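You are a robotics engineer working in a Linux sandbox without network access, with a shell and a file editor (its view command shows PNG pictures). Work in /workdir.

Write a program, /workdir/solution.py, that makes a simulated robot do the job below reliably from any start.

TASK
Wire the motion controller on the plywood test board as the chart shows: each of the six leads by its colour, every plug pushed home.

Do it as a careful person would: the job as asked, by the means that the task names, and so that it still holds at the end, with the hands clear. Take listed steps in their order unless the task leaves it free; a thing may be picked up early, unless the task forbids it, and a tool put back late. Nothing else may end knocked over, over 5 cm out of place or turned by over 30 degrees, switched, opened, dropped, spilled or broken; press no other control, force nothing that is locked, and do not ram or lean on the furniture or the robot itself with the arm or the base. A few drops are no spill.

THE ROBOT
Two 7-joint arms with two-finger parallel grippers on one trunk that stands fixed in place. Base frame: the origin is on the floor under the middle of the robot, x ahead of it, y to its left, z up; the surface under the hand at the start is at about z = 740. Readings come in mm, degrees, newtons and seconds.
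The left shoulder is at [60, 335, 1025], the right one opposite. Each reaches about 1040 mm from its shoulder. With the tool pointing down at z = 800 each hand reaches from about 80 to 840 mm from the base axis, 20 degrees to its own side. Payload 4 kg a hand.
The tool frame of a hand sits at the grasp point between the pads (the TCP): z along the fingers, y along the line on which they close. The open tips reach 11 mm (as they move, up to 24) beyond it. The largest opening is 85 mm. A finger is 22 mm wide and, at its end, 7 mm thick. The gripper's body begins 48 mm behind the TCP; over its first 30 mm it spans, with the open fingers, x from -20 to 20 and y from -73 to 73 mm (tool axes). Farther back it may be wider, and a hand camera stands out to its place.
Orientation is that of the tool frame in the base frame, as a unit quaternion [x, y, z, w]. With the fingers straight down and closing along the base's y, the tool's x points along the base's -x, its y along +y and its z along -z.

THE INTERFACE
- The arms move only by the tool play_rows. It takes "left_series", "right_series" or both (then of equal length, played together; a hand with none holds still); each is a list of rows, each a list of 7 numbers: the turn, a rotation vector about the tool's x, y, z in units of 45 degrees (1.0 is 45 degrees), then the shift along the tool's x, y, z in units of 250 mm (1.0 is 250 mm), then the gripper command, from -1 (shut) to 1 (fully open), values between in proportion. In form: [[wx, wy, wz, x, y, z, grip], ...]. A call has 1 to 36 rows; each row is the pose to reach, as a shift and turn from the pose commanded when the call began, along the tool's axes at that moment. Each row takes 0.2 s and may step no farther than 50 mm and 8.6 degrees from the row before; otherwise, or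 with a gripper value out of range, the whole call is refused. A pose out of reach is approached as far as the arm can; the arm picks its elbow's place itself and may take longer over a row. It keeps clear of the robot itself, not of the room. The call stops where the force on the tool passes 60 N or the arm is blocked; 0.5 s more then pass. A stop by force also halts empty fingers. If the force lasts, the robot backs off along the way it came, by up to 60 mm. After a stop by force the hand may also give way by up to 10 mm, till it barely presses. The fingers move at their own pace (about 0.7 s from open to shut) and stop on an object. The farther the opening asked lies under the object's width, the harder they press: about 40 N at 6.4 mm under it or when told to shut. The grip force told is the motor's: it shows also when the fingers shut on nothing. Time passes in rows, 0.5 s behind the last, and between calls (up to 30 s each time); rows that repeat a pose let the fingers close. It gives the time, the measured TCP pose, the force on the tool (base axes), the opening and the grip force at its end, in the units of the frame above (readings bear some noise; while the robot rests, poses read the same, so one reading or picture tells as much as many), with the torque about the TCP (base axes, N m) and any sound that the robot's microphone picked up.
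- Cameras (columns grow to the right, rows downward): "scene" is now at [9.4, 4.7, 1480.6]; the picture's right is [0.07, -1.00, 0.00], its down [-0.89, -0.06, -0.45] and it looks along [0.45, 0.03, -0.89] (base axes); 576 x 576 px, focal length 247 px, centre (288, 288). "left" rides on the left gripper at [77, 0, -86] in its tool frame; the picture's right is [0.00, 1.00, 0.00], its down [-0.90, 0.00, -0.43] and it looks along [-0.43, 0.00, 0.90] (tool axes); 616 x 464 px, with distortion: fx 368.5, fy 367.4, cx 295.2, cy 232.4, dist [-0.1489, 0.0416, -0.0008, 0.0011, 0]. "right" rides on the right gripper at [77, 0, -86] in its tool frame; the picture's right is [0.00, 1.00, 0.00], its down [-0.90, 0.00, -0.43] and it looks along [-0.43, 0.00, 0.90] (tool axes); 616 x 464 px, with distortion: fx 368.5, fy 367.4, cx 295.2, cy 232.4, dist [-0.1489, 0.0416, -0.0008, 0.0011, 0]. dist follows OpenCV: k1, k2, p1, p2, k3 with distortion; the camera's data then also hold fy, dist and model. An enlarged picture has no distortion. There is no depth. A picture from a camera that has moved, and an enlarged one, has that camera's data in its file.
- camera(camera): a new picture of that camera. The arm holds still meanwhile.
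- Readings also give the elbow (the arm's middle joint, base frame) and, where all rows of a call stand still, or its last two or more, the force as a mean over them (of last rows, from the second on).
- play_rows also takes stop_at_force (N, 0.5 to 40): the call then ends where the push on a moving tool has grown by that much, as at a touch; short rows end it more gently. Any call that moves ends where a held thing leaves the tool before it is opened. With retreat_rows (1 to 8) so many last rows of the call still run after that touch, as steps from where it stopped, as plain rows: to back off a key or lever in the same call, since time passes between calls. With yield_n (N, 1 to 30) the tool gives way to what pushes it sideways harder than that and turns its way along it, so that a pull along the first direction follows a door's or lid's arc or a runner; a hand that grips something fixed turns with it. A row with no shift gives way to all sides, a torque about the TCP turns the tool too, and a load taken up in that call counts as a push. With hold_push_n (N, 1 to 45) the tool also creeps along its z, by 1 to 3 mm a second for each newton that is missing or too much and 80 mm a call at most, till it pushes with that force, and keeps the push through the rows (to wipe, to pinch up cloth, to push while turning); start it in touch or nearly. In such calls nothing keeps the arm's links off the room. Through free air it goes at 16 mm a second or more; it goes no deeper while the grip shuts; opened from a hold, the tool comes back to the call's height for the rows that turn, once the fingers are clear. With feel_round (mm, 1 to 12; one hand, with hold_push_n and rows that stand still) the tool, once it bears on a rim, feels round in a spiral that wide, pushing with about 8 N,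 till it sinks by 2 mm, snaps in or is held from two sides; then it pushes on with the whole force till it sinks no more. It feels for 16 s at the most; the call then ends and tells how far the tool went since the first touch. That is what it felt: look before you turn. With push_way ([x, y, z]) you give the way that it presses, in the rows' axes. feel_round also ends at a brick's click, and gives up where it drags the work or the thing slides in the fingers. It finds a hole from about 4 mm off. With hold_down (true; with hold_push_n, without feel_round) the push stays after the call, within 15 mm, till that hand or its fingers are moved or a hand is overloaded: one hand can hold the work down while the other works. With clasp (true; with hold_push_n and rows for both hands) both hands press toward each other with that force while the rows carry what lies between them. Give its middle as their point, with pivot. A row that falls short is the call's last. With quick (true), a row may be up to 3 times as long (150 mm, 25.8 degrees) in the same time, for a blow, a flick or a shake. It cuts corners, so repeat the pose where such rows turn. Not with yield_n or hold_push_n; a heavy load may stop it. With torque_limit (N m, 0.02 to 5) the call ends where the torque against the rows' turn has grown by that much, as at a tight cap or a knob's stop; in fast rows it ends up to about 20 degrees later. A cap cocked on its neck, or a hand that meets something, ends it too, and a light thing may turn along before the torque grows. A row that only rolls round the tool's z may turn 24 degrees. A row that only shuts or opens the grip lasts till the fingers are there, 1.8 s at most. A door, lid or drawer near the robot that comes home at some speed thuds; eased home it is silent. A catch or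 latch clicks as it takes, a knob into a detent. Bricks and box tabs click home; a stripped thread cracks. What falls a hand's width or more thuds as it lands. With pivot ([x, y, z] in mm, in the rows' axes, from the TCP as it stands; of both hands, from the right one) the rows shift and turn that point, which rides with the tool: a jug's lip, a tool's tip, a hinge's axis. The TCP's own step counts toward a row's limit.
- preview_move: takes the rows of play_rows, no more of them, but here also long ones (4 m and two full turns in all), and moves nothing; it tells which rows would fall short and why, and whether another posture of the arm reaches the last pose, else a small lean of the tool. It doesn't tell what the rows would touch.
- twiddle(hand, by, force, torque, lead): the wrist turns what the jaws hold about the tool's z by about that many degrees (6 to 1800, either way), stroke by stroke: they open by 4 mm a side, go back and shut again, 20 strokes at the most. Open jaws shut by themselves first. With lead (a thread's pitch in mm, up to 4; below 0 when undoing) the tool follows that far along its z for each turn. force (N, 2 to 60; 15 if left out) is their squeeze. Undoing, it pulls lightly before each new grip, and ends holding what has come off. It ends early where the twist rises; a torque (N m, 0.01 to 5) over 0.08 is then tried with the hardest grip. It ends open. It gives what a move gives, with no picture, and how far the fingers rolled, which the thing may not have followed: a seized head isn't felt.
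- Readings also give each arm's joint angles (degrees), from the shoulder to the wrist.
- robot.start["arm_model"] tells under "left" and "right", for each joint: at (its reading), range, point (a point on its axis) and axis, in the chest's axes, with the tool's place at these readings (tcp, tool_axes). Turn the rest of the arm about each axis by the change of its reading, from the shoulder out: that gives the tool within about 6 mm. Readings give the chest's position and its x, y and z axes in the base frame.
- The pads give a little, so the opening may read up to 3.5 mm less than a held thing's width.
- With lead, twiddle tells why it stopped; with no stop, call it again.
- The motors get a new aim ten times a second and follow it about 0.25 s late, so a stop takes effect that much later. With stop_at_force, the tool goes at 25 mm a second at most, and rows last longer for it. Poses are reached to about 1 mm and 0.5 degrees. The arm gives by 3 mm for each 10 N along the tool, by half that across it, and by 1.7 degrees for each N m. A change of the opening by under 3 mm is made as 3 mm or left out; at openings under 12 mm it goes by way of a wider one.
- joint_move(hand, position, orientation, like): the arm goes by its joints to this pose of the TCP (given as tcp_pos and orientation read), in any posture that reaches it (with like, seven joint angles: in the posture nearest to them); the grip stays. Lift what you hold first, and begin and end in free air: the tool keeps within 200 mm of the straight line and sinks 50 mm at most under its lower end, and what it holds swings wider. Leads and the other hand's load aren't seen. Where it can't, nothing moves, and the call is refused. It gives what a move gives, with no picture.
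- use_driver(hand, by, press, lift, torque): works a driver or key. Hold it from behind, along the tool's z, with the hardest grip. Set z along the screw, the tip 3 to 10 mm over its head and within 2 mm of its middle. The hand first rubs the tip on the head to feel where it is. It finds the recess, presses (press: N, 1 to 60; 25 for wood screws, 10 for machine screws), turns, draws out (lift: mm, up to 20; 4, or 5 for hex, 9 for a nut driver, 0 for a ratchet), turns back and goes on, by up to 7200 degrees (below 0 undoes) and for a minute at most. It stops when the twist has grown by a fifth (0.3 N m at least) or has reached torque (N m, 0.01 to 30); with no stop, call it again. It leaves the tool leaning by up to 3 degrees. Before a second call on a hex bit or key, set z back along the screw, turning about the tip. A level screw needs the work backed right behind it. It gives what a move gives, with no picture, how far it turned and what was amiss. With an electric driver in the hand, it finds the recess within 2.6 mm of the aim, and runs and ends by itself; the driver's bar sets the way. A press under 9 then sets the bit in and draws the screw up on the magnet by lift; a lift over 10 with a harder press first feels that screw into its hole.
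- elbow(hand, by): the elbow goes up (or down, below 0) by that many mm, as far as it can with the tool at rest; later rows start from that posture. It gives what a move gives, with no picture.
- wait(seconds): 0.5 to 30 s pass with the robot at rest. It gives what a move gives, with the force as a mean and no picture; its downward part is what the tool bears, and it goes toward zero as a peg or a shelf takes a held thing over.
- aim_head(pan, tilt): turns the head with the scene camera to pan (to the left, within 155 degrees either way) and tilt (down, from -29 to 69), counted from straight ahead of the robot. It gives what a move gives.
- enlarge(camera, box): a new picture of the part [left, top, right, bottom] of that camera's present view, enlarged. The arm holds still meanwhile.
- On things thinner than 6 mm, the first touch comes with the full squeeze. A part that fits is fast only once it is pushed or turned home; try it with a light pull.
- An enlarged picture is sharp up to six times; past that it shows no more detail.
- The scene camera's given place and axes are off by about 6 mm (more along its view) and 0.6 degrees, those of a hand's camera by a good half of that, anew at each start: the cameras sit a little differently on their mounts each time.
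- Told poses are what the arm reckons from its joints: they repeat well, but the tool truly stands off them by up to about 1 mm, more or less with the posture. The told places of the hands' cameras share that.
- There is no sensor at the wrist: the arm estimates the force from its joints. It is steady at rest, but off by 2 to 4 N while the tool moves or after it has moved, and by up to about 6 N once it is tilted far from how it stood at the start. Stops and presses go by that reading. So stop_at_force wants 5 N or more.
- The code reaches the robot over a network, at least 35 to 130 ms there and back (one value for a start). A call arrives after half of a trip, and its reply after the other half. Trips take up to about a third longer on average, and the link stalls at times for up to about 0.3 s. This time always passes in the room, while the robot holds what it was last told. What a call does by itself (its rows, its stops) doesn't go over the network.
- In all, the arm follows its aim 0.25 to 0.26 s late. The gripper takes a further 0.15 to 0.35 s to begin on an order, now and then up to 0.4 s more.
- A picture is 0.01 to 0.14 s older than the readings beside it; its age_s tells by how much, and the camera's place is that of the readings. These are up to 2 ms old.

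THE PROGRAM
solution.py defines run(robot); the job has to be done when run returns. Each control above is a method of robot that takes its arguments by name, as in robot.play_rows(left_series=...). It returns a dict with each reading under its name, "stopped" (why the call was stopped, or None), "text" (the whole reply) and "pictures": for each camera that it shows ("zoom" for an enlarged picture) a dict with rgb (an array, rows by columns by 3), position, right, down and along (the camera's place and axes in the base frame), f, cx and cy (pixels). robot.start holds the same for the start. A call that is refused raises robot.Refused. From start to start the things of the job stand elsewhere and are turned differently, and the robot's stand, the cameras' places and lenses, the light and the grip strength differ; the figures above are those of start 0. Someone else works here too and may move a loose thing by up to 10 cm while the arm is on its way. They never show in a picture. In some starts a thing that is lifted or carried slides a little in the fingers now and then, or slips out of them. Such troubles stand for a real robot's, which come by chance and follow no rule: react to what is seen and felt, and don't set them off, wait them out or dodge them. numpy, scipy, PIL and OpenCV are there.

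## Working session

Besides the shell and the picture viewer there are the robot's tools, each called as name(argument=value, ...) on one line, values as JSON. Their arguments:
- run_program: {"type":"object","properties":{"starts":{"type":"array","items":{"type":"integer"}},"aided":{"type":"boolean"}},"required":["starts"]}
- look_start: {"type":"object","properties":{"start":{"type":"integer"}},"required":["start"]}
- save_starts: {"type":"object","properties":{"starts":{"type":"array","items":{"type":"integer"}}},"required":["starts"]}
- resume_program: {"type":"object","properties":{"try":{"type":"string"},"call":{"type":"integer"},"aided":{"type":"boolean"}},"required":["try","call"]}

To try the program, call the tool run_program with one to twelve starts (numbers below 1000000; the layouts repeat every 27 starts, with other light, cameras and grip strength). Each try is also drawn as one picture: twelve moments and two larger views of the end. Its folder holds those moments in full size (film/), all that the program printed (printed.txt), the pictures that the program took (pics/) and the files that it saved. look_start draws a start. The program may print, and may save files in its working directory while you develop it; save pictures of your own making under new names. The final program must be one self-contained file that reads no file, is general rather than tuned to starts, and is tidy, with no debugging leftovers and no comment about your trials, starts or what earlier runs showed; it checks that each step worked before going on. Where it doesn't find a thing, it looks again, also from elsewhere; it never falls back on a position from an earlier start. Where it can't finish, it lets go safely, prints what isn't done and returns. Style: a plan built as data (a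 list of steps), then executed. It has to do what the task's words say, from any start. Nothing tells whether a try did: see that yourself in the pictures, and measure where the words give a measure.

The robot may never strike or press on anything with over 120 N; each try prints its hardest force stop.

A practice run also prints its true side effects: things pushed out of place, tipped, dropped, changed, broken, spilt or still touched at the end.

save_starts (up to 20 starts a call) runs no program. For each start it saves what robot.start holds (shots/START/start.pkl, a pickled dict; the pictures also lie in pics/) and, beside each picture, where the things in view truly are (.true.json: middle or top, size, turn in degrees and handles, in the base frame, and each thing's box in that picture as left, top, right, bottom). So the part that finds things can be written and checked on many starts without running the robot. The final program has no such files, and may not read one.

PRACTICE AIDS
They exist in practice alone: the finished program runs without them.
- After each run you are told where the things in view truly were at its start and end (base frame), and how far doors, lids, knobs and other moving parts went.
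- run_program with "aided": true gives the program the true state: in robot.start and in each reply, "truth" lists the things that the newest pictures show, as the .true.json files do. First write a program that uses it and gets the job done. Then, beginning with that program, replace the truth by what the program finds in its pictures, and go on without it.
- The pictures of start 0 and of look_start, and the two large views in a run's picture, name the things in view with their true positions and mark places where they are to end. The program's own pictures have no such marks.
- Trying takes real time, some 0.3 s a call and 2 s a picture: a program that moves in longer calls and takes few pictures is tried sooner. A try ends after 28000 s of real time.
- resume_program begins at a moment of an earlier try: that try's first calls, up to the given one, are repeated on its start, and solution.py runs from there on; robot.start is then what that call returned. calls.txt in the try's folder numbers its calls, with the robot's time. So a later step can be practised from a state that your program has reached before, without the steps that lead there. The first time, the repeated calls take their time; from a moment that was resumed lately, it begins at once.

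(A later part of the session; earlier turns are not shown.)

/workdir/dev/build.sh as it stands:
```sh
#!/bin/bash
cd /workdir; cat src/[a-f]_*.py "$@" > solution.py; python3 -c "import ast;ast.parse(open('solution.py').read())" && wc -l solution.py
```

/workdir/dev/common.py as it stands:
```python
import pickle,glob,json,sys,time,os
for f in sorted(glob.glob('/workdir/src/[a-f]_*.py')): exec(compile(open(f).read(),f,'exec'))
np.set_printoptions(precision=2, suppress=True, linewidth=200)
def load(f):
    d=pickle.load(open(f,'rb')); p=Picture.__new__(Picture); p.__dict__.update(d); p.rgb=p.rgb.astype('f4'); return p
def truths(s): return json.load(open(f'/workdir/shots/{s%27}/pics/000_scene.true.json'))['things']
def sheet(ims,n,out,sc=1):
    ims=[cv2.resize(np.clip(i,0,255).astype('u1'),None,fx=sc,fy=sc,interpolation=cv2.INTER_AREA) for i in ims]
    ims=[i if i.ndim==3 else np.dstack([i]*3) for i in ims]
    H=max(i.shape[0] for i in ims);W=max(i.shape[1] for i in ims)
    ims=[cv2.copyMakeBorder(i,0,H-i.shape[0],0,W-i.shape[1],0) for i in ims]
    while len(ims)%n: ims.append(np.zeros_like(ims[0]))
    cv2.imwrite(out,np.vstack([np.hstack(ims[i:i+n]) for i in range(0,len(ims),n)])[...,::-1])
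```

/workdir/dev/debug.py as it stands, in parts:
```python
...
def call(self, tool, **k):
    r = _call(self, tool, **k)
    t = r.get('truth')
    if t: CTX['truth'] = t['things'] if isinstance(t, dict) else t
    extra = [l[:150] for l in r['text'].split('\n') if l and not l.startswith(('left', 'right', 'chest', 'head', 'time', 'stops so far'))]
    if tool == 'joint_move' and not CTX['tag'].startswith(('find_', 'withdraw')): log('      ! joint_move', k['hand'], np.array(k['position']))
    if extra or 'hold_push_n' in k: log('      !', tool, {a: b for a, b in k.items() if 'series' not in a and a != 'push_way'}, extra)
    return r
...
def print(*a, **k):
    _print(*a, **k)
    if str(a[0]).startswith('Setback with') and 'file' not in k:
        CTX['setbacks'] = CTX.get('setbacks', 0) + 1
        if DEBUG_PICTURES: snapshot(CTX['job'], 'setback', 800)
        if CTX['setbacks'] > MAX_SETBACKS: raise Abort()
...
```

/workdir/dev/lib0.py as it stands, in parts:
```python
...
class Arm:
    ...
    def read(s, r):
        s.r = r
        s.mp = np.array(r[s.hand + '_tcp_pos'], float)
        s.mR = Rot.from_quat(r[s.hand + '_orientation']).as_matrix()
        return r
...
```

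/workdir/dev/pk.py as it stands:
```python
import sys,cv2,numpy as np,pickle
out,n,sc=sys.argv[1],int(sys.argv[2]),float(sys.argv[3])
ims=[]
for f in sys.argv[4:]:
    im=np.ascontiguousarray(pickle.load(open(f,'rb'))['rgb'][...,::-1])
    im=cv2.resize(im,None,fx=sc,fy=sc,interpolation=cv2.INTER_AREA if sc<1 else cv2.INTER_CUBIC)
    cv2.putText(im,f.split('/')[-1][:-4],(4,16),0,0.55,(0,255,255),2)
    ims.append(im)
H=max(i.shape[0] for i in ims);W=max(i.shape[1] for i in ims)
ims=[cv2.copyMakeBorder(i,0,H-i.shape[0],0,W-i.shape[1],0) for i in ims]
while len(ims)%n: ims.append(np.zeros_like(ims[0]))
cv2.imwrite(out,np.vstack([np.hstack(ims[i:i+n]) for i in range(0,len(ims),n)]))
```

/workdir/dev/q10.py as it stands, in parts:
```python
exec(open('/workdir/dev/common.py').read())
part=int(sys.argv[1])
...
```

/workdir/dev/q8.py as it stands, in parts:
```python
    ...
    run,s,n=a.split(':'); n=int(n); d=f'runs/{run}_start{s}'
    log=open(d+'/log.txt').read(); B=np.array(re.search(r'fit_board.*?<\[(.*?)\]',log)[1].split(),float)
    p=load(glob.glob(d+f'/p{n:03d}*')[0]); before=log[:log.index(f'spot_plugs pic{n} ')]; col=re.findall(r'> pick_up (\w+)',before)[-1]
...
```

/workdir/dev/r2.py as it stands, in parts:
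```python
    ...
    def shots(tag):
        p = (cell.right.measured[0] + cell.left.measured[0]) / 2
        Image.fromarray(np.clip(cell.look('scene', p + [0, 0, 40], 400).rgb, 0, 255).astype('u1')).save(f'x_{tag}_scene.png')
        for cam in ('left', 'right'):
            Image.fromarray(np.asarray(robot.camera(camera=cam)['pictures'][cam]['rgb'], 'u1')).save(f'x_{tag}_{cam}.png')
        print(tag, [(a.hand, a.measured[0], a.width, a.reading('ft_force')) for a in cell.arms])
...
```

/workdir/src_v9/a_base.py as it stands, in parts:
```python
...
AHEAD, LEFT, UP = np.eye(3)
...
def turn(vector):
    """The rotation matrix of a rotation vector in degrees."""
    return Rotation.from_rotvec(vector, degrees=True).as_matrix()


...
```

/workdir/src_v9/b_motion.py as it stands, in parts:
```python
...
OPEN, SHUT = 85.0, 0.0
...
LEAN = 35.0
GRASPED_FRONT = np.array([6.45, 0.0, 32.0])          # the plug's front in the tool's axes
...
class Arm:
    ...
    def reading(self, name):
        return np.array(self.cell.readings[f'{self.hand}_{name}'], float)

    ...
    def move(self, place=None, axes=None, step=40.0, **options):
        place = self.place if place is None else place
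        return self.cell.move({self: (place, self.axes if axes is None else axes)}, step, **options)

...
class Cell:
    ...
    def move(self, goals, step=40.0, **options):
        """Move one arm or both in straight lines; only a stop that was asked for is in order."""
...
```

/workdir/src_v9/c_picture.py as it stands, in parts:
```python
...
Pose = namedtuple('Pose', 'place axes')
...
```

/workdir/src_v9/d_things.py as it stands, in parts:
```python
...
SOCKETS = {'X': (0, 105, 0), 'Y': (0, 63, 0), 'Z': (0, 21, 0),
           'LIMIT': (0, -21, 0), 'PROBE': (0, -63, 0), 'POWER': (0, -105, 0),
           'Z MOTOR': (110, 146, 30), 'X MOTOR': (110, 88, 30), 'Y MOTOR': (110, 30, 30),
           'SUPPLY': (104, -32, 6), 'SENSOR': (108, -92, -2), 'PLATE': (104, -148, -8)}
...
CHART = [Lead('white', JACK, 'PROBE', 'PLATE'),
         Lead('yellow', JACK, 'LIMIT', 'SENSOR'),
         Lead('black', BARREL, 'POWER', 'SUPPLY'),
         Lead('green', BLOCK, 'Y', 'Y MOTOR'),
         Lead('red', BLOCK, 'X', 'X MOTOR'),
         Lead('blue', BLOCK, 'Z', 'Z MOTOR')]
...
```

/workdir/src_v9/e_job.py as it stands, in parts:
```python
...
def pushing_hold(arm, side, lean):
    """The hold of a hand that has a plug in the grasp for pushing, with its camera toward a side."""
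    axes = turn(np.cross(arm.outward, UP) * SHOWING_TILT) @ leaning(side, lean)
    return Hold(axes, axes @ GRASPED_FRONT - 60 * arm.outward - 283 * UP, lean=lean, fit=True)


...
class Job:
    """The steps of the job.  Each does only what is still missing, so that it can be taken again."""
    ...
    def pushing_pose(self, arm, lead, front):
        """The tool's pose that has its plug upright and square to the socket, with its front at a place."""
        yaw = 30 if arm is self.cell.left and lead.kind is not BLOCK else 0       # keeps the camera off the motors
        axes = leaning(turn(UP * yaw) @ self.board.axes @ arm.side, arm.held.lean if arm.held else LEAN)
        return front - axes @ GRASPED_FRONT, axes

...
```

View /tmp/a.png

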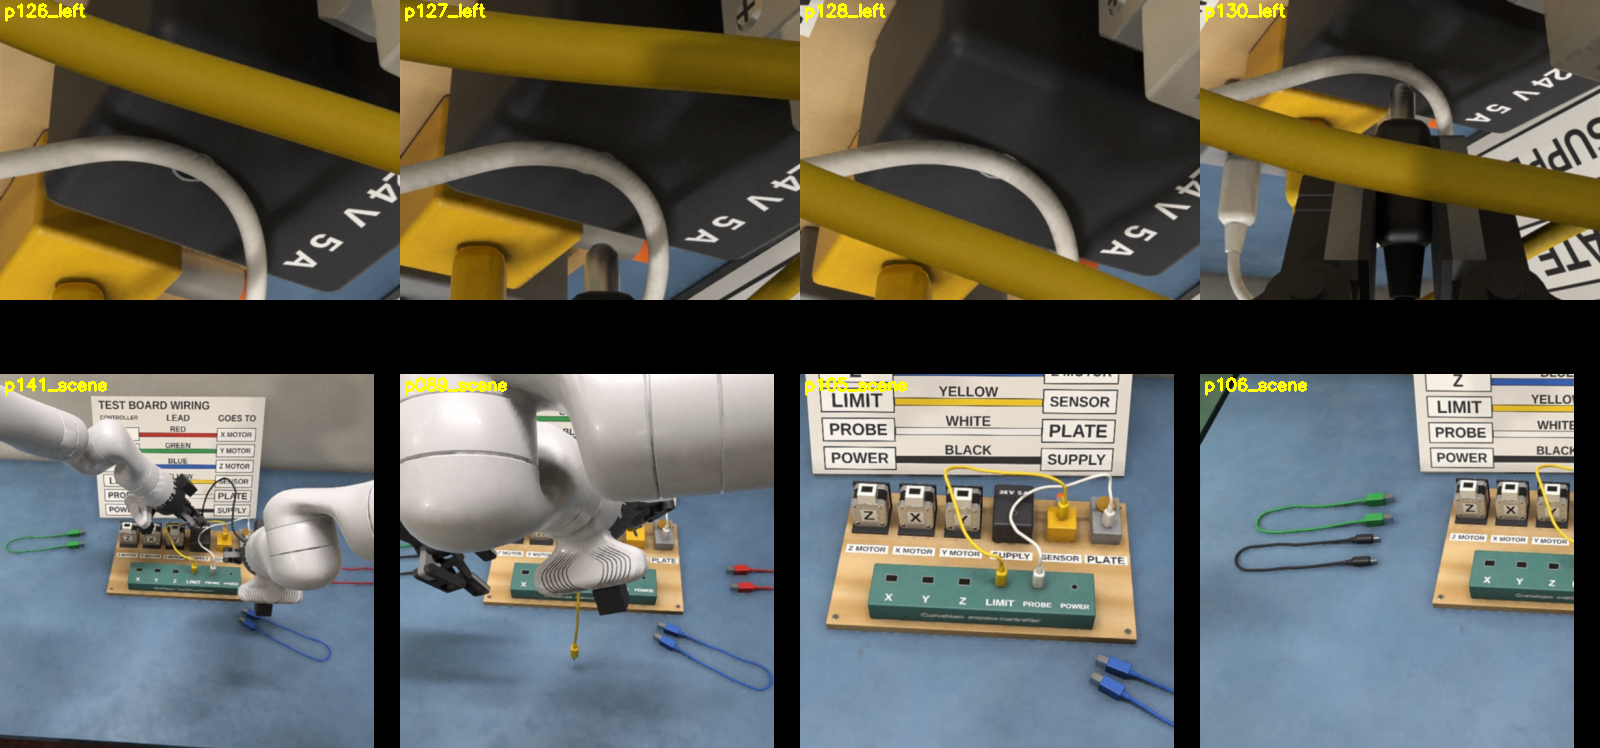

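```bash
cd /workdir; d=runs/035_start141; n=$(grep -n "SETBACK.*fell short" $d/log.txt | head -1 | cut -d: -f1); sed -n "$((n-26)),$((n+36))p" $d/log.txt | cut -c1-250; grep -n -B6 "SETBACK.*refused" $d/log.txt runs/035_start135/log.txt | cut -c1-290
```

```text
1077.7     moved px 18522 pic194
1084.8     moved px 18515 pic196
1091.9     moved px 14 pic198
1093.3     spot_hanging [198, 199] q 0.99 d [-0.7  0.2 -1.8] tilt [3.2 0.9] 3 yaw 177
1097.5     fit_plug [200, 201] q 0.91 d [-1.5 -0.2  0.8] tilt [3.1 0.9] 3 yaw 177
1097.5 > close_in right black
1100.5 > take_for_pushing right black
1102.9   < take_for_pushing True | l [415 87 1150] w12.1 F[1 0 -2] q[17 18 -27 68 8 96 -131] | r [396 24 818] w12.7 F[-1 0 0] q[38 45 -39 117 88 56 37]
1102.9   < close_in True | l [415 87 1150] w12.1 F[1 0 -2] q[17 18 -27 68 8 96 -131] | r [396 24 818] w12.7 F[-1 0 0] q[38 45 -39 117 88 56 37]
1102.9 > hand_over left right
1116.6     SNAP handed pic204
1116.6   < hand_over None | l [411 155 989] w49.6 F[0 0 -1] q[-34 19 -47 111 -20 52 -89] | r [398 -24 1101] w13.3 F[0 1 0] q[37 24 -47 87 55 94 98]
1116.6 > take_low right left black
1127.6     moved px 17 pic206
1129.0     spot_hanging [206, 207] q 1.00 d [ -4.9  -4.8 -11.1] tilt [-0.2  1.2] 1 yaw 92
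1133.3     fit_plug [208, 209] q 0.96 d [-0.2  1.5  1.4] tilt [0.5 1.6] 2 yaw 90
1133.3 > close_in left black
1136.3 > take_for_pushing left black
1138.7   < take_for_pushing True | l [406 34 810] w12.1 F[0 1 0] q[-9 46 -40 120 -26 13 -84] | r [398 -24 1101] w13.3 F[0 1 -1] q[37 24 -47 87 55 94 98]
1138.7   < close_in True | l [406 34 810] w12.1 F[0 1 0] q[-9 46 -40 120 -26 13 -84] | r [398 -24 1101] w13.3 F[0 1 -1] q[37 24 -47 87 55 94 98]
1138.7 > carry_to_station black
1152.8 > plug_in black left
1152.8 > aim left black
1154.7     fit_socket [pic212] [664.8  -8.5 787.9] d [-0.4 -1.6 -0. ] q 1.00
1156.9     fit_socket [pic212 pic213] [664.6  -8.  788.5] d [-0.1  0.6  0.5] q 0.96
1164.2       ! play_rows {'hold_push_n': 20.0, 'feel_round': 5} ['the left tool went since the first touch: [-0.5, 0.9, -7.8]', 'heard: snap', 'stopped in row 3 (left hand): it sank and bears again, or is held from two sides; the commanded pose is no
1168.6   SETBACK in plug_in the left hand fell short of [620.  66. 914.] | l [626 74 918] w29.4 F[0 1 -1] q[-9 40 -34 94 -10 25 -125] | r [479 -107 940] w12.7 F[1 1 1] q[13 21 -38 121 72 39 76]
1168.6     SNAP setback pic215
1168.6 > gather black
1168.6 > withdraw left
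1175.8 > take_out left black
1189.0 > take_for_pushing left black
1190.6   < take_for_pushing True | l [659 3 820] w12.1 F[-2 -1 0] q[8 51 -19 86 -27 20 -113] | r [479 -106 940] w12.7 F[0 0 0] q[13 21 -37 121 72 39 77]
1190.6 > unplug left
1194.0       ! play_rows {} ['heard: pop']
1197.2       ! play_rows {} ['stopped in row 10 (left hand): the arm was blocked; the commanded pose is now the measured one']
1197.2   SETBACK in gather stopped in row 10 (left hand): the arm was blocked; the commanded pose is now the measured one | l [641 -6 920] w12.1 F[-1 -3 -7] q[14 42 -10 77 -24 42 -126] | r [480 -106 1000] w12.7 F[0 1 1] q[7 15 -43 115 57 43 94]
1197.2     SNAP setback pic217
1197.2 > gather black
1200.1       ! play_rows {} ['stopped in row 8 (left hand): the arm was blocked; the commanded pose is now the measured one']
1200.1   SETBACK in gather stopped in row 8 (left hand): the arm was blocked; the commanded pose is now the measured one | l [629 -12 926] w12.1 F[-1 -2 -6] q[17 44 -7 71 -23 52 -131] | r [480 -106 1000] w12.7 F[0 1 1] q[7 15 -43 115 57 43 94]
1200.1     SNAP setback pic218
1200.1 > give_up black
1200.1 > gather black
1203.0       ! play_rows {} ['stopped in row 8 (left hand): the arm was blocked; the commanded pose is now the measured one']
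1203.0   SETBACK in gather stopped in row 8 (left hand): the arm was blocked; the commanded pose is now the measured one | l [619 -16 930] w12.1 F[0 -2 -5] q[19 46 -5 65 -22 61 -135] | r [480 -106 1000] w12.7 F[0 1 1] q[7 15 -43 115 57 43 94]
1203.0 > put_down right
1203.0 > withdraw left
1207.2       ! play_rows {} ['heard: pop']
1242.1 > withdraw right
1254.0 > gather black
1254.0 > withdraw left
1254.0 > withdraw right
1254.0 > pick_up black
1254.0 > find_lead black
1254.0 > withdraw left
1254.0 > withdraw right
1254.0     SNAP parked pic219
1254.0     spot_plugs pic220 -> [[0.7925371 <[395.9 242.3 746.4] z[52. 23.  0.] x[-23.  52.   0.]>]]
1254.0 > withdraw left
1254.0 > withdraw right
1254.0     SNAP parked pic221
1259.4 > best_grasp left black
runs/035_start141/log.txt-655-1989.0     fit_socket [pic368 pic369] [670.  170.7 812.9] d [0.  0.9 0.9] q 1.00
runs/035_start141/log.txt-656-1992.3     INHAND aimed left blue pic370 w 13.9 true centre off (plug axes) [-0.3  0.5  1. ] lean 35 yaw -89.0 tilt 1
runs/035_start141/log.txt-657-1996.0       ! play_rows {'hold_push_n': 20.0, 'feel_round': 5} ['the left tool went since the first touch: [-0.1, 0.7, -9.1]', 'heard: snap', 'stopped in row 3 (left hand): it sank and bears again, or is held from two sides; the commanded pose is now the meas
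runs/035_start141/log.txt-658-1999.7   < plug_in None | l [668 256 938] w29.4 F[1 0 1] q[-35 75 -89 59 -137 -81 65] | r [484 72 942] w15.2 F[1 2 0] q[33 38 -41 95 70 60 75]
runs/035_start141/log.txt-659-1999.7 > carry_to_controller blue
runs/035_start141/log.txt-660-1999.7 > withdraw left
runs/035_start141/log.txt:661:2003.4   SETBACK in withdraw joint_move was refused: it found no way there; nothing moved | l [480 420 1057] w29.4 F[-1 0 1] q[-56 45 -92 83 -134 -96 59] | r [484 72 942] w15.2 F[0 2 -1] q[33 38 -41 95 70 60 75]
--
runs/035_start135/log.txt-723-2395.5     fit_socket [pic362 pic363] [670.  112.  812.6] d [ 0.  -0.4 -0.4] q 1.00
runs/035_start135/log.txt-724-2398.9     INHAND aimed left red pic364 w 13.9 true centre off (plug axes) [ 1.4 -0.3  1.8] lean 35 yaw -90.0 tilt 1
runs/035_start135/log.txt-725-2402.8       ! play_rows {'hold_push_n': 20.0, 'feel_round': 5} ['the left tool went since the first touch: [0.0, 0.6, -9.7]', 'heard: snap', 'stopped in row 3 (left hand): it sank and bears again, or is held from two sides; the commanded pose is now the measu
runs/035_start135/log.txt-726-2406.1   < plug_in None | l [670 196 940] w29.5 F[1 1 1] q[-30 74 -89 60 -136 -78 61] | r [485 14 941] w14.8 F[-4 -1 1] q[22 36 -50 104 74 60 73]
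runs/035_start135/log.txt-727-2406.1 > carry_to_controller red
runs/035_start135/log.txt-728-2406.1 > withdraw left
runs/035_start135/log.txt:729:2409.9   SETBACK in withdraw joint_move was refused: it found no way there; nothing moved | l [480 422 1059] w29.5 F[1 0 1] q[-56 46 -93 83 -134 -97 60] | r [485 14 941] w15.1 F[-4 -1 0] q[22 36 -50 104 74 60 73]
--
runs/035_start135/log.txt-822-2660.4     fit_socket [pic411 pic412] [669.9 168.9 811.7] d [ 0.1 -1.4 -1.2] q 1.00
runs/035_start135/log.txt-823-2663.7     INHAND aimed left blue pic413 w 13.9 true centre off (plug axes) [-0.5 -0.1 -0.4] lean 35 yaw -89.0 tilt 1
runs/035_start135/log.txt-824-2667.5       ! play_rows {'hold_push_n': 20.0, 'feel_round': 5} ['the left tool went since the first touch: [0.3, 0.9, -10.0]', 'heard: snap', 'stopped in row 3 (left hand): it sank and bears again, or is held from two sides; the commanded pose is now the meas
runs/035_start135/log.txt-825-2671.1   < plug_in None | l [671 255 938] w29.5 F[1 1 2] q[-34 74 -88 57 -137 -82 66] | r [484 73 941] w15.1 F[-3 -2 1] q[44 34 -22 94 59 52 81]
runs/035_start135/log.txt-826-2671.1 > carry_to_controller blue
runs/035_start135/log.txt-827-2671.1 > withdraw left
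runs/035_start135/log.txt:828:2674.6   SETBACK in withdraw joint_move was refused: it found no way there; nothing moved | l [481 418 1060] w29.5 F[0 0 1] q[-56 45 -92 82 -135 -97 60] | r [484 73 941] w15.1 F[-4 -2 1] q[44 34 -22 94 59 52 81]
```

```bash
cd /workdir; d=runs/035_start141; python3 dev/pk.py /tmp/a.png 3 0.95 $d/p212* $d/p214* $d/p215* $d/p216* $d/p217* $d/p218* 2>&1 | tail -1; ls $d/p21[0-9]*; grep -n "SNAP parked" $d/log.txt | head
```

```text
runs/035_start141/p210_left.pkl
runs/035_start141/p211_left.pkl
runs/035_start141/p212_left.pkl
runs/035_start141/p213_left.pkl
runs/035_start141/p214_left.pkl
runs/035_start141/p215_scene.pkl
runs/035_start141/p216_left.pkl
runs/035_start141/p217_scene.pkl
runs/035_start141/p218_scene.pkl
runs/035_start141/p219_scene.pkl
247: 791.3     SNAP parked pic132
259: 801.6     SNAP parked pic141
314: 959.4     SNAP parked pic168
318: 959.4     SNAP parked pic170
406:1254.0     SNAP parked pic219
410:1254.0     SNAP parked pic221
485:1492.3     SNAP parked pic269
498:1504.1     SNAP parked pic279
554:1672.5     SNAP parked pic308
559:1672.5     SNAP parked pic311
```

View /tmp/a.png

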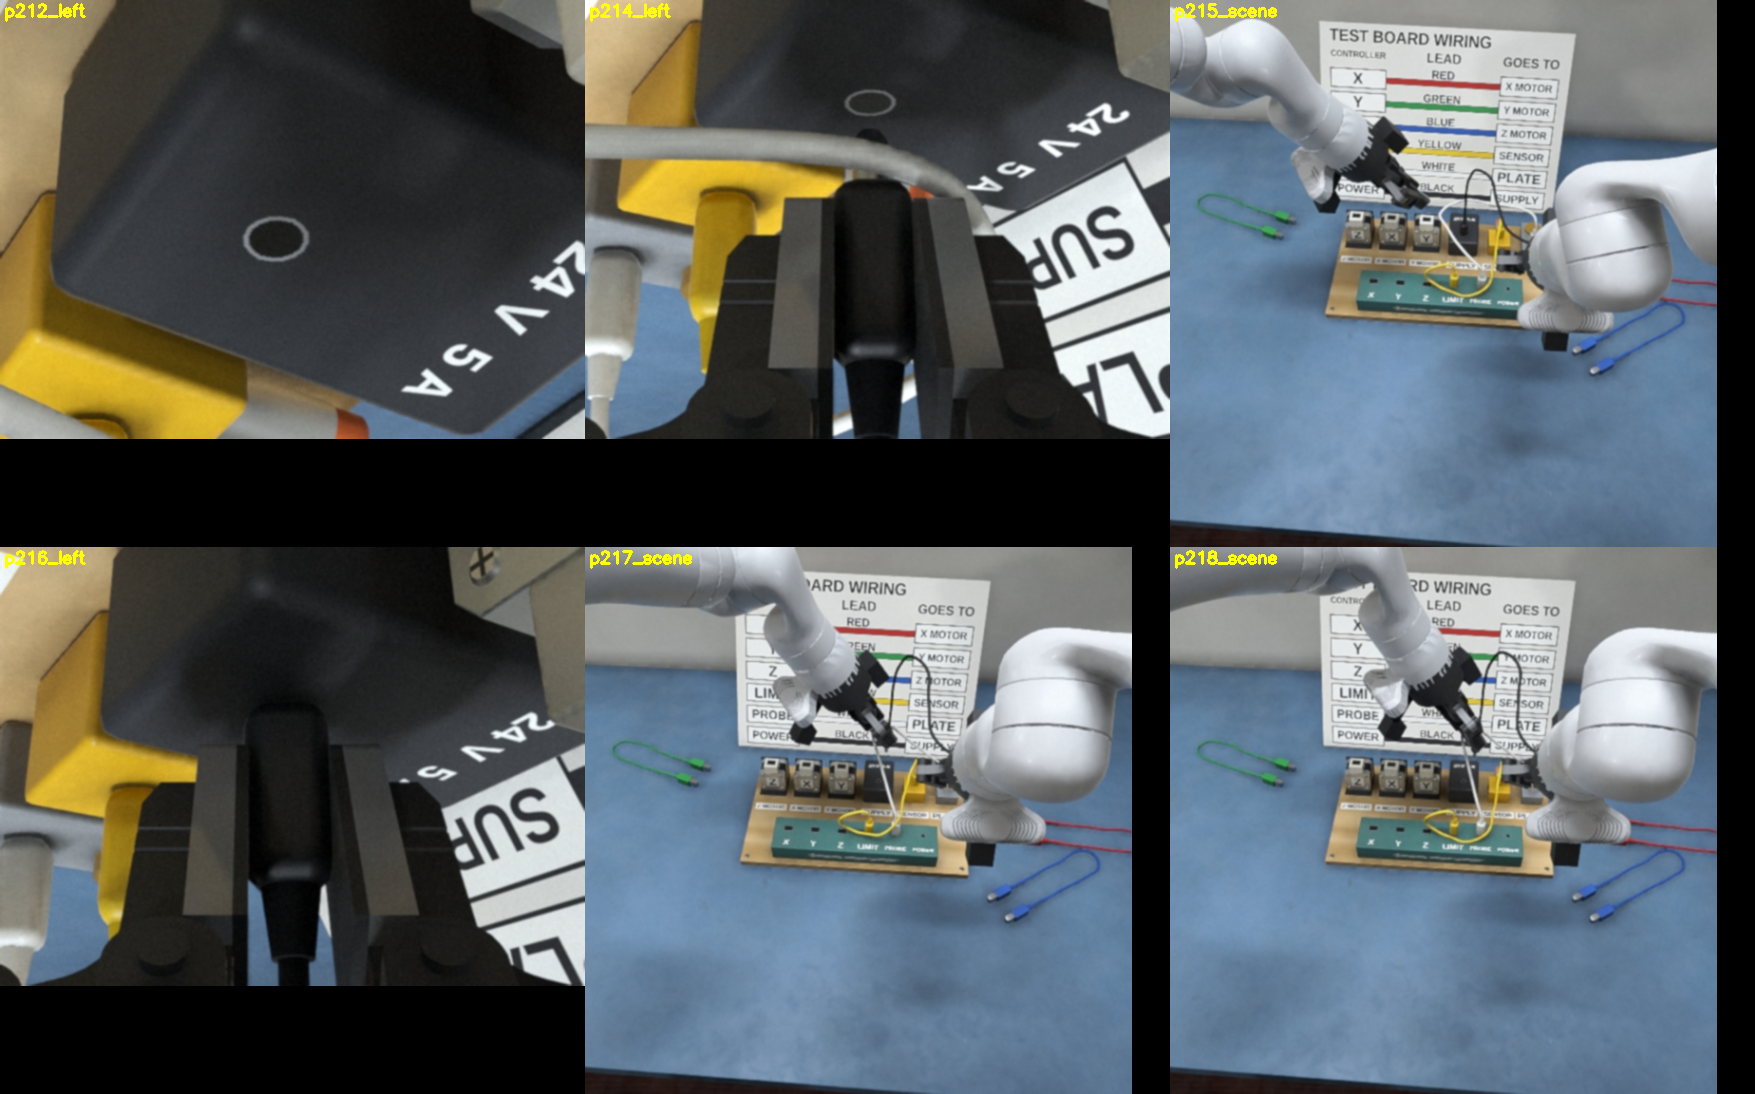

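```bash
cd /workdir; cat > dev/q11.py <<'E'
exec(open('/workdir/dev/common.py').read())
import re
rows=[]
for d in sorted(sum([glob.glob(f'runs/{r}_*') for r in sys.argv[1:]],[])):
    log=open(d+'/log.txt').read(); m=re.search(r'fit_board.*?<\[(.*?)\]',log)
    if not m: continue
    B=np.array(m[1].split(),float)
    for lead in CHART:
        m=re.search(rf'> inspect {lead.colour}\n.*?pic(\d+)',log)
        if not m: continue
        seg=log[:m.start()]; seg=seg[seg.rindex('> pick_up '+lead.colour) if 0 else seg.index('> gather '+lead.colour):]
        takes=re.findall(r'> take_for_pushing (\w)',seg); ev=re.findall(r'> (take_high|turn_round|take_out)',seg)
        m2=re.search(r'SNAP parked pic(\d+)',log[m.start():])
        if not m2: continue
        p=pickle.load(open(glob.glob(d+f'/p{int(m2[1]):03d}*')[0],'rb'))
        L=[t for t in p['truth'] if t['name']==lead.colour+' lead']
        if not L: continue
        mid=B+(np.array(SOCKETS[lead.controller])+SOCKETS[lead.device])/2
        P=sorted([t for t in p['truth'] if t['name']==lead.colour+' plug'],key=lambda t:t['centre'][0])
        rows.append((lead.colour,takes[-1],''.join(takes[-4:]),np.round(np.array(L[0]['centre'])-mid),[t.get('yaw') for t in P],d[5:],set(ev)))
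for c in CHART:
    for t in 'lr':
        r=[x for x in rows if x[0]==c.colour and x[1]==t]
        print(c.colour,'last',t,len(r),'dy',sorted(int(x[3][1]) for x in r),'z~',np.median([x[3][2] for x in r]) if r else '')
pickle.dump(rows,open('/tmp/falls.pkl','wb'))
E
python3 dev/q11.py 020 021 022 023 034 035
```

```text
white last l 7 dy [-49, -45, 16, 20, 25, 31, 34] z~ 42.0
white last r 37 dy [-39, -38, -37, -37, -37, -37, -37, -36, -36, -36, -35, -35, -35, -35, -35, -35, -35, -35, -35, -34, -34, -34, -34, -33, -33, -33, -32, 9, 16, 20, 20, 20, 20, 21, 22, 23, 26] z~ 22.0
yellow last l 41 dy [-52, -43, -22, -20, -19, -16, -15, -15, -14, -6, 2, 8, 10, 10, 11, 12, 14, 14, 15, 20, 35, 38, 39, 40, 49, 49, 50, 50, 50, 50, 50, 51, 51, 51, 52, 52, 52, 53, 53, 53, 54] z~ 52.0
yellow last r 2 dy [-53, -20] z~ 45.5
black last l 40 dy [-32, -21, -19, -17, -16, -12, -12, -11, -10, -10, -10, -8, -8, -7, -7, -7, -6, -5, -2, -2, -1, -1, 0, 0, 2, 9, 15, 16, 18, 20, 26, 27, 27, 28, 28, 28, 29, 36, 41, 51] z~ 95.0
black last r 2 dy [-54, -39] z~ 53.5
green last l 41 dy [-42, -40, -30, -23, -10, -4, 0, 0, 0, 1, 1, 2, 3, 4, 4, 5, 6, 7, 7, 7, 8, 8, 8, 8, 8, 9, 9, 10, 11, 11, 11, 12, 14, 14, 16, 20, 20, 23, 38, 46, 51] z~ 96.0
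green last r 2 dy [-52, 40] z~ 59.5
red last l 7 dy [-58, -53, -50, -45, -43, 34, 50] z~ 51.0
red last r 36 dy [-57, -56, -56, -54, -54, -53, -53, -52, -52, -52, -52, -52, -51, -51, -51, -51, -51, -51, -50, -50, -50, -49, -49, -49, -49, -48, -48, 6, 16, 23, 25, 26, 28, 33, 39, 41] z~ 44.0
blue last l 8 dy [-40, -33, -30, -12, -9, -6, 8, 17] z~ 47.0
blue last r 32 dy [-40, -37, -37, -36, -35, -35, -35, -34, -34, -34, -34, -33, -33, -32, -32, -32, -32, -32, -32, -32, -31, -31, -30, -30, -30, -30, -29, -28, 12, 15, 16, 19] z~ 48.5
```

```bash
cd /workdir; python3 - <<'E'
import pickle
R=pickle.load(open('/tmp/falls.pkl','rb'))
for c in ('white','yellow'):
    print(c)
    for x in sorted([x for x in R if x[0]==c],key=lambda x:x[3][1]):
        if c=='white' and x[3][1]<-33 and x[1]=='r' and int(x[5][:3])<34: continue
        if c=='yellow' and int(x[5][:3])<23: continue
        print('  ',x[2],x[3].astype(int),x[4],x[5],*x[6])
E
```

```text
white
   lrl [ -4 -49  64] [0.0, -61.0] 022_start10 take_high turn_round
   lrl [-27 -45  42] [0.0, -150.0] 022_start9 take_high turn_round
   lr [ -6 -38  20] [90.0, -62.0] 035_start126
   lr [ -4 -37  20] [90.0, -61.0] 034_start109
   lr [ -6 -37  19] [89.0, -60.0] 034_start176
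   lr [ -3 -37  21] [90.0, -61.0] 035_start109
   lr [ -4 -36  20] [90.0, -62.0] 034_start179
   lr [ -6 -35  20] [89.0, -61.0] 034_start128
   lr [ -5 -35  21] [89.0, -59.0] 034_start168
   lr [ -7 -35  23] [91.0, -61.0] 035_start153
   lr [ -4 -34  21] [90.0, -60.0] 034_start137
   lr [  0 -33  22] [90.0, 29.0] 020_start11
   lr [ -6 -33  23] [90.0, -60.0] 034_start155
   lr [ -4 -33  22] [90.0, -60.0] 034_start158
   lrr [ -4 -32  21] [90.0, -60.0] 034_start46
   lrr [25  9 57] [90.0, -62.0] 021_start26 take_high
   rlrr [13 16 20] [0.0, -62.0] 023_start18
   lrl [11 16 23] [-2.0, -60.0] 035_start184 take_high turn_round
   lr [22 20 54] [90.0, -61.0] 020_start22
   lrr [22 20 49] [90.0, -58.0] 022_start26 take_high
   rlrl [21 20 25] [-1.0, 30.0] 023_start46 take_out take_high turn_round
   lr [21 20 58] [89.0, -60.0] 034_start134
   lr [22 20 58] [89.0, -61.0] 035_start107
   lr [20 21 58] [90.0, -62.0] 020_start10
   lrr [22 22 52] [90.0, -62.0] 035_start161
   lrr [20 23 57] [89.0, -59.0] 020_start26
   lrrl [34 25 42] [90.0, 29.0] 035_start135 take_high
   lr [21 26 51] [90.0, -61.0] 023_start23
   rl [-4 31 20] [90.0, -61.0] 021_start10 take_high
   rlrl [42 34 56] [90.0, -59.0] 035_start141 take_high turn_round
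yellow
   llrl [  8 -22  21] [177.0, -150.0] 023_start21 take_out take_high turn_round
   llrl [ 18 -20  79] [-92.0, -60.0] 023_start40 take_out take_high turn_round
   lrll [-27 -15  27] [-1.0, -150.0] 035_start153 take_out take_high turn_round
   llrl [-27  -6  25] [-92.0, 119.0] 023_start34 take_out take_high
   rl [-30   2  35] [-92.0, 119.0] 023_start16
   rl [-31  10  36] [-91.0, 119.0] 034_start46
   rl [-31  11  34] [-89.0, 119.0] 034_start158
   rl [-31  12  38] [-91.0, 120.0] 023_start23
   rl [-33  14  37] [-90.0, 120.0] 035_start141
   rl [-34  14  35] [-91.0, 119.0] 035_start161
   rrl [-50  20  62] [-85.0, 28.0] 035_start126 take_high turn_round
   rl [40 38 70] [-90.0, 29.0] 034_start137 take_high
   rlrl [31 40 67] [180.0, -150.0] 023_start17 take_high turn_round
   rl [27 49 59] [-91.0, 119.0] 023_start32
   rl [27 50 58] [-91.0, 120.0] 034_start134
   rl [26 50 61] [-90.0, 124.0] 035_start107
   rl [26 50 57] [-90.0, 119.0] 035_start135
   rl [29 50 63] [-90.0, 120.0] 035_start184
   rl [26 51 52] [-90.0, 119.0] 023_start18
   rl [26 51 45] [-92.0, 119.0] 035_start109
   rll [24 52 44] [-90.0, 120.0] 023_start31
   rl [25 52 61] [-90.0, 120.0] 034_start155
   rl [24 53 47] [-91.0, 120.0] 034_start128
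   rl [27 53 57] [-90.0, 120.0] 034_start176
   rrl [26 53 46] [-93.0, 120.0] 034_start179 take_high
   rl [25 54 50] [-90.0, 120.0] 034_start168
```

```bash
cd /workdir; cat dev/exp2.py | head -70; for s in 135 141 107; do echo == $s; grep -n "fit_board\|carry_to_controller white\|plug_in white right\|camera_shift" runs/035_start$s/log.txt | cut -c1-170 | head -4; done; head -5 runs/035_start135/calls.txt | cut -c1-200
```

```text
def run(robot):
    import re
    job = Job(robot); cell = job.cell; arm = max(cell.arms, key=lambda a: (a.width < 20, -a.place[2])); arm.opening = SHUT
    heard = lambda t: re.findall(r'heard: (.*)', t)
    def tr(tag, t=''):
        r = robot.camera(camera='right'); T = r['truth']; T = T['things'] if isinstance(T, dict) else T
        print(tag, [(x['centre'], x.get('tilt')) for x in T if x['name'] == 'green plug' and np.linalg.norm(x['centre'] - arm.front) < 40], 'front %.1f' % arm.front[2], 'cmd-meas %.1f' % (arm.place[2] - arm.measured[0][2]), arm.reading('ft_force'), heard(t), heard(r['text']))
    tr('before')
    tr('eased', job.press(arm, [(arm.place, arm.axes)] * 8, 2))
    for k in range(9):
        r = cell.play({arm: [(arm.place + 0.6 * UP, arm.axes)] * 3}); tr('up', r['text'])
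== 135
8:  47.2     fit_board [pic4] -> [<[560.8  25.9 783. ] z[-0. -0. 57.] x[57.  0.  0.]> 0.85]
116: 393.7 > carry_to_controller white
118: 404.2 > plug_in white right
== 141
8:  51.1     fit_board [pic4] -> [<[561.   24.4 781.9] z[-0. -0. 57.] x[57.  0.  0.]> 0.98]
228: 757.8 > carry_to_controller white
230: 767.4 > plug_in white right
795:2492.3 > carry_to_controller white
== 107
8:  46.6     fit_board [pic4] -> [<[561.5  24.6 781. ] z[ 0. -0. 57.] x[57. -0. -0.]> 0.93]
126: 340.9 > carry_to_controller white
128: 351.3 > plug_in white right
1 12.9 s joint_move
2 16.4 s joint_move
3 17.6 s aim_head
4 17.7 s camera
5 21.0 s play_rows
```

```bash
cd /workdir; grep -h " 404.2 s\| 393.7 s" runs/035_start135/calls.txt; grep -h " 767.4 s\| 757.8 s" runs/035_start141/calls.txt; grep -h " 351.3 s\| 340.9 s" runs/035_start107/calls.txt; cat > dev/exp3.py <<'E'


def run(robot):
    import pickle
    from PIL import Image
    job = Job(robot); cell = job.cell; arm = cell.right; arm.opening = SHUT; lead = CHART[0]
    job.board = Pose(np.array([560., 25, 782]), np.eye(3)); arm.held = pushing_hold(arm, arm.side, LEAN)
    socket = job.socket(lead.controller).place; mid = (socket + job.socket(lead.device).place) / 2; shots = []
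    def tr(tag):
        cell.call('wait', seconds=2)
        r = robot.enlarge(camera='scene', box=[228, 200, 388, 360]); T = r['truth']; T = T['things'] if isinstance(T, dict) else T
        shots.append(np.asarray(r['pictures']['zoom']['rgb'], 'u1')[::2, ::2])
        print(tag, [np.round(x['centre'] - mid) for x in T if x['name'] == 'white lead'], arm.reading('joint angles'))
    def tilt(front, angle):
        axes = turn(AHEAD * angle) @ job.pushing_pose(arm, lead, front)[1]
        arm.move(front - axes @ GRASPED_FRONT, axes, 30)
    tr('arrived')
    tilt(socket + 18 * UP, 0); tr('plain')
    for angle in (30, 55):
        tilt(socket + 59 * UP, 0); tilt(socket + 50 * UP, angle); tr(f'tilted {angle}')
        tilt(socket + 30 * UP, 0); tilt(socket + 18 * UP, 0); tr('back')
    Image.fromarray(np.hstack(shots)).save('row.png')
E
dev/build.sh dev/exp3.py
```

```text
211 393.7 s play_rows
215 404.2 s play_rows
397 757.8 s play_rows
401 767.4 s play_rows
170 340.9 s play_rows
174 351.3 s play_rows
1587 solution.py
```

resume_program(try="035_start135", call=215, aided=true)

```text
start 135: the program ran to its end; ended at 444 s after 21 calls; force stops 0; side effects: cw probe plug in is still touched; picture: runs/036_start135/film.png
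truly, at the start (base frame, mm): red lead middle [602.0, -369.0, 743.0]; red plug middle [575.0, -267.0, 747.0], turned -83.0 degrees; red plug middle [615.0, -264.0, 747.0], turned -76.0 degrees; green lead middle [656.0, 414.0, 743.0]; green plug middle [654.0, 309.0, 747.0], turned -74.0 degrees; green plug middle [694.0, 317.0, 747.0], turned -72.0 degrees; blue lead middle [420.0, -217.0, 743.0]; blue plug middle [440.0, -114.0, 747.0], turned -109.0 degrees; blue plug middle [477.0, -129.0, 747.0], turned -102.0 degrees; yellow lead middle [407.0, 255.0, 743.0]; yellow plug middle [439.0, 154.0, 746.0], turned -57.0 degrees; yellow plug middle [474.0, 173.0, 746.0], turned -48.0 degrees; white lead middle [687.0, -325.0, 743.0]; white plug middle [692.0, -220.0, 746.0], turned -103.0 degrees; white plug middle [731.0, -230.0, 746.0], turned -87.0 degrees; black lead middle [586.0, 416.0, 743.0]
truly, at the end (base frame, mm): red plug middle [615.0, -264.0, 747.0], turned -76.0 degrees; green lead middle [656.0, 414.0, 743.0]; green plug middle [654.0, 309.0, 747.0], turned -74.0 degrees; green plug middle [694.0, 317.0, 747.0], turned -72.0 degrees; blue lead middle [421.0, -217.0, 743.0]; blue plug middle [452.0, -120.0, 747.0], turned -104.0 degrees; blue plug middle [477.0, -129.0, 747.0], turned -100.0 degrees; yellow lead middle [407.0, 255.0, 743.0]; yellow plug middle [439.0, 154.0, 746.0], turned -57.0 degrees; yellow plug middle [474.0, 173.0, 746.0], turned -48.0 degrees; white lead middle [642.0, -56.0, 826.0]; white plug middle [560.0, -38.0, 813.0], turned 90.0 degrees; white plug middle [664.0, -123.0, 785.0], turned 29.0 degrees; black lead middle [586.0, 416.0, 743.0]; black plug middle [579.0, 313.0, 746.0], turned -74.0 degrees; black plug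 middle [619.0, 318.0, 746.0], turned -56.0 degrees
arrived [array([-14.,  18.,  71.])] [ 25.1  35.4 -34.7 116.   84.7  45.5  58.9]
plain [array([30., 26., 49.])] [ 22.7  43.2 -30.5 109.4  91.1  42.1  60.4]
tilted 30 [array([27., 20., 66.])] [-11.   48.8 -54.3 124.4 137.6  35.7  21.9]
back [array([30., 24., 48.])] [ 19.9  44.7 -35.  109.2  92.5  45.3  60.1]
tilted 55 [array([28., 16., 67.])] [ 10.4  47.3  -0.4 131.6  39.1 -60.9 111.4]
back [array([30., 24., 48.])] [ 67.1  42.6  35.4 111.3   8.3   5.4 127.2]
```

resume_program(try="035_start141", call=401, aided=true)

```text
start 141: the program ran to its end; ended at 808 s after 21 calls; force stops 0; side effects: cw probe plug out is still touched; picture: runs/037_start141/film.png
truly, at the start (base frame, mm): red lead middle [607.0, -365.0, 743.0]; red plug middle [592.0, -261.0, 747.0], turned -89.0 degrees; red plug middle [632.0, -263.0, 747.0], turned -83.0 degrees; green lead middle [733.0, 419.0, 743.0]; green plug middle [679.0, 330.0, 747.0], turned -105.0 degrees; green plug middle [716.0, 316.0, 747.0], turned -103.0 degrees; blue lead middle [528.0, -297.0, 743.0]; blue plug middle [454.0, -223.0, 747.0], turned -52.0 degrees; blue plug middle [487.0, -200.0, 747.0], turned -46.0 degrees; yellow lead middle [411.0, 310.0, 743.0]; yellow plug middle [446.0, 210.0, 746.0], turned -55.0 degrees; yellow plug middle [481.0, 230.0, 746.0], turned -46.0 degrees; white lead middle [733.0, -354.0, 743.0]; white plug middle [707.0, -253.0, 746.0], turned -86.0 degrees; white plug middle [747.0, -251.0, 746.0], turned -70.0 degrees; black lead middle [641.0, 362.0, 743.0]
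truly, at the end (base frame, mm): red lead middle [607.0, -365.0, 743.0]; red plug middle [592.0, -261.0, 747.0], turned -89.0 degrees; red plug middle [632.0, -263.0, 747.0], turned -83.0 degrees; green lead middle [733.0, 419.0, 743.0]; green plug middle [679.0, 330.0, 747.0], turned -105.0 degrees; green plug middle [716.0, 316.0, 747.0], turned -103.0 degrees; blue lead middle [528.0, -297.0, 743.0]; blue plug middle [454.0, -223.0, 747.0], turned -52.0 degrees; blue plug middle [487.0, -200.0, 747.0], turned -46.0 degrees; yellow lead middle [411.0, 310.0, 743.0]; yellow plug middle [446.0, 210.0, 746.0], turned -55.0 degrees; yellow plug middle [481.0, 230.0, 746.0], turned -46.0 degrees; white lead middle [654.0, -47.0, 841.0]; white plug middle [664.0, -123.0, 785.0], turned -59.0 degrees; white plug middle [558.0, -38.0, 810.0], turned 90.0 degrees; black lead middle [641.0, 362.0, 743.0]
arrived [array([ 0., 30., 85.])] [ 32.1  32.9 -24.3 116.7  82.8  39.3  59. ]
plain [array([42., 34., 63.])] [ 29.2  41.  -20.7 109.7  88.4  36.   59.8]
tilted 30 [array([41., 18., 91.])] [ -7.5  45.5 -48.1 124.7 143.   32.4  14. ]
back [array([42., 34., 63.])] [ 31.2  40.4 -17.4 109.8  87.7  33.7  59.9]
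tilted 55 [array([39.,  2., 97.])] [  0.2  48.7 -14.1 131.2  35.1 -54.6 121. ]
back [array([42., 34., 63.])] [ 68.3  43.2  37.5 111.2  -6.9   5.6 141.8]
```

resume_program(try="035_start107", call=174, aided=true)

```text
start 107: the program ran to its end; ended at 388 s after 21 calls; force stops 0; side effects: cw probe plug out is still touched; picture: runs/038_start107/film.png
truly, at the start (base frame, mm): red lead middle [624.0, -306.0, 743.0]; red plug middle [588.0, -209.0, 747.0], turned -71.0 degrees; red plug middle [627.0, -200.0, 747.0], turned -54.0 degrees; green lead middle [673.0, 416.0, 743.0]; green plug middle [672.0, 312.0, 747.0], turned -74.0 degrees; green plug middle [712.0, 319.0, 747.0], turned -71.0 degrees; blue lead middle [376.0, -304.0, 743.0]; blue plug middle [390.0, -200.0, 747.0], turned -105.0 degrees; blue plug middle [428.0, -212.0, 747.0], turned -98.0 degrees; yellow lead middle [482.0, 368.0, 743.0]; yellow plug middle [455.0, 267.0, 746.0], turned -90.0 degrees; yellow plug middle [495.0, 264.0, 746.0], turned -80.0 degrees; white lead middle [679.0, -386.0, 743.0]; white plug middle [654.0, -284.0, 746.0], turned -89.0 degrees; white plug middle [694.0, -282.0, 746.0], turned -71.0 degrees; black lead middle [573.0, 380.0, 743.0]
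truly, at the end (base frame, mm): red lead middle [624.0, -306.0, 743.0]; red plug middle [588.0, -209.0, 747.0], turned -71.0 degrees; red plug middle [627.0, -200.0, 747.0], turned -43.0 degrees; green lead middle [673.0, 416.0, 743.0]; green plug middle [672.0, 312.0, 747.0], turned -74.0 degrees; green plug middle [712.0, 319.0, 747.0], turned -71.0 degrees; blue lead middle [376.0, -304.0, 743.0]; blue plug middle [390.0, -200.0, 747.0], turned -105.0 degrees; blue plug middle [428.0, -212.0, 747.0], turned -98.0 degrees; yellow lead middle [482.0, 368.0, 743.0]; yellow plug middle [455.0, 267.0, 746.0], turned -90.0 degrees; yellow plug middle [495.0, 264.0, 746.0], turned -80.0 degrees; white lead middle [634.0, -61.0, 842.0]; white plug middle [664.0, -123.0, 785.0], turned -61.0 degrees; white plug middle [559.0, -37.0, 812.0], turned 90.0 degrees; black lead middle [573.0, 380.0, 743.0]
arrived [array([-19.,   8.,  85.])] [-103.5  -36.5 -137.3  115.9    3.4    9.7  130.5]
plain [array([20., 18., 64.])] [-117.1  -43.  -146.1  109.5    4.5    5.4  133. ]
tilted 30 [array([20.,  4., 87.])] [-154.1  -34.2 -174.4  125.8   28.1  -26.9  117.3]
back [array([22., 18., 64.])] [-119.3  -42.1 -149.2  109.7   24.2    5.6  114.6]
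tilted 55 [array([ 18., -12.,  93.])] [-153.9  -50.1 -153.5  130.9   47.2  -74.4   94.6]
back [array([22., 20., 64.])] [-123.4  -40.7 -155.5  109.5   50.4    8.3   89.9]
```

```bash
cd /workdir; python3 - <<'E'
s=open('dev/exp3.py').read()
a=s.index("    def tilt("); b=s.index("    Image.from")
s=s[:a]+'''    def yawed(front, angle):
        axes = turn(UP * angle) @ job.pushing_pose(arm, lead, front)[1]
        arm.move(front - axes @ GRASPED_FRONT, axes, 30)
    for angle in (0, 45, 90, 0, -45, -80, 0):
        yawed(socket + 18 * UP, angle); tr(f'yaw {angle}')
'''+s[b:]
open('dev/exp3.py','w').write(s)
E
dev/build.sh dev/exp3.py
```

```text
1584 solution.py
```

resume_program(try="035_start135", call=215, aided=true)

```text
start 135: the program ran to its end; ended at 447 s after 21 calls; force stops 0; side effects: cw probe plug in is still touched; picture: runs/039_start135/film.png
truly, at the start (base frame, mm): red lead middle [602.0, -369.0, 743.0]; red plug middle [575.0, -267.0, 747.0], turned -83.0 degrees; red plug middle [615.0, -264.0, 747.0], turned -76.0 degrees; green lead middle [656.0, 414.0, 743.0]; green plug middle [654.0, 309.0, 747.0], turned -74.0 degrees; green plug middle [694.0, 317.0, 747.0], turned -72.0 degrees; blue lead middle [420.0, -217.0, 743.0]; blue plug middle [440.0, -114.0, 747.0], turned -109.0 degrees; blue plug middle [477.0, -129.0, 747.0], turned -102.0 degrees; yellow lead middle [407.0, 255.0, 743.0]; yellow plug middle [439.0, 154.0, 746.0], turned -57.0 degrees; yellow plug middle [474.0, 173.0, 746.0], turned -48.0 degrees; white lead middle [687.0, -325.0, 743.0]; white plug middle [692.0, -220.0, 746.0], turned -103.0 degrees; white plug middle [731.0, -230.0, 746.0], turned -87.0 degrees; black lead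 middle [586.0, 416.0, 743.0]
truly, at the end (base frame, mm): red lead middle [602.0, -369.0, 743.0]; red plug middle [615.0, -264.0, 747.0], turned -76.0 degrees; green lead middle [656.0, 414.0, 743.0]; green plug middle [654.0, 309.0, 747.0], turned -74.0 degrees; green plug middle [694.0, 317.0, 747.0], turned -72.0 degrees; blue lead middle [421.0, -217.0, 743.0]; blue plug middle [452.0, -120.0, 747.0], turned -104.0 degrees; blue plug middle [477.0, -129.0, 747.0], turned -100.0 degrees; yellow lead middle [407.0, 255.0, 743.0]; yellow plug middle [439.0, 154.0, 746.0], turned -57.0 degrees; yellow plug middle [474.0, 173.0, 746.0], turned -48.0 degrees; white lead middle [640.0, -60.0, 821.0]; white plug middle [559.0, -38.0, 813.0], turned 90.0 degrees; white plug middle [664.0, -123.0, 785.0], turned 29.0 degrees; black lead middle [586.0, 416.0, 743.0]; black plug middle [579.0, 313.0, 746.0], turned -74.0 degrees
yaw 0 [array([30., 26., 49.])] [ 22.7  43.3 -30.5 109.4  91.1  42.1  60.4]
yaw 45 [array([28., 32., 56.])] [ -1.8  43.1 -36.6 114.7 118.4  11.   89.6]
yaw 90 [array([20., 36., 64.])] [  4.6  46.5 -11.3  92.1 139.4 -41.9 108.9]
yaw 0 [array([31., 24., 48.])] [ 74.4  46.8  47.9 111.4 120.9 -10.4  11.5]
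yaw -45 [array([31., 18., 48.])] [ 83.9  75.4  81.4  82.2 134.8 -62.3 -57.2]
yaw -80 [array([21., 12., 41.])] [ 67.8  80.8  83.6  50.3 135.8 -95.4 -95.8]
yaw 0 [array([28., 20., 43.])] [ 77.1  48.8  52.4 111.4 114.5 -13.5  16.3]
```

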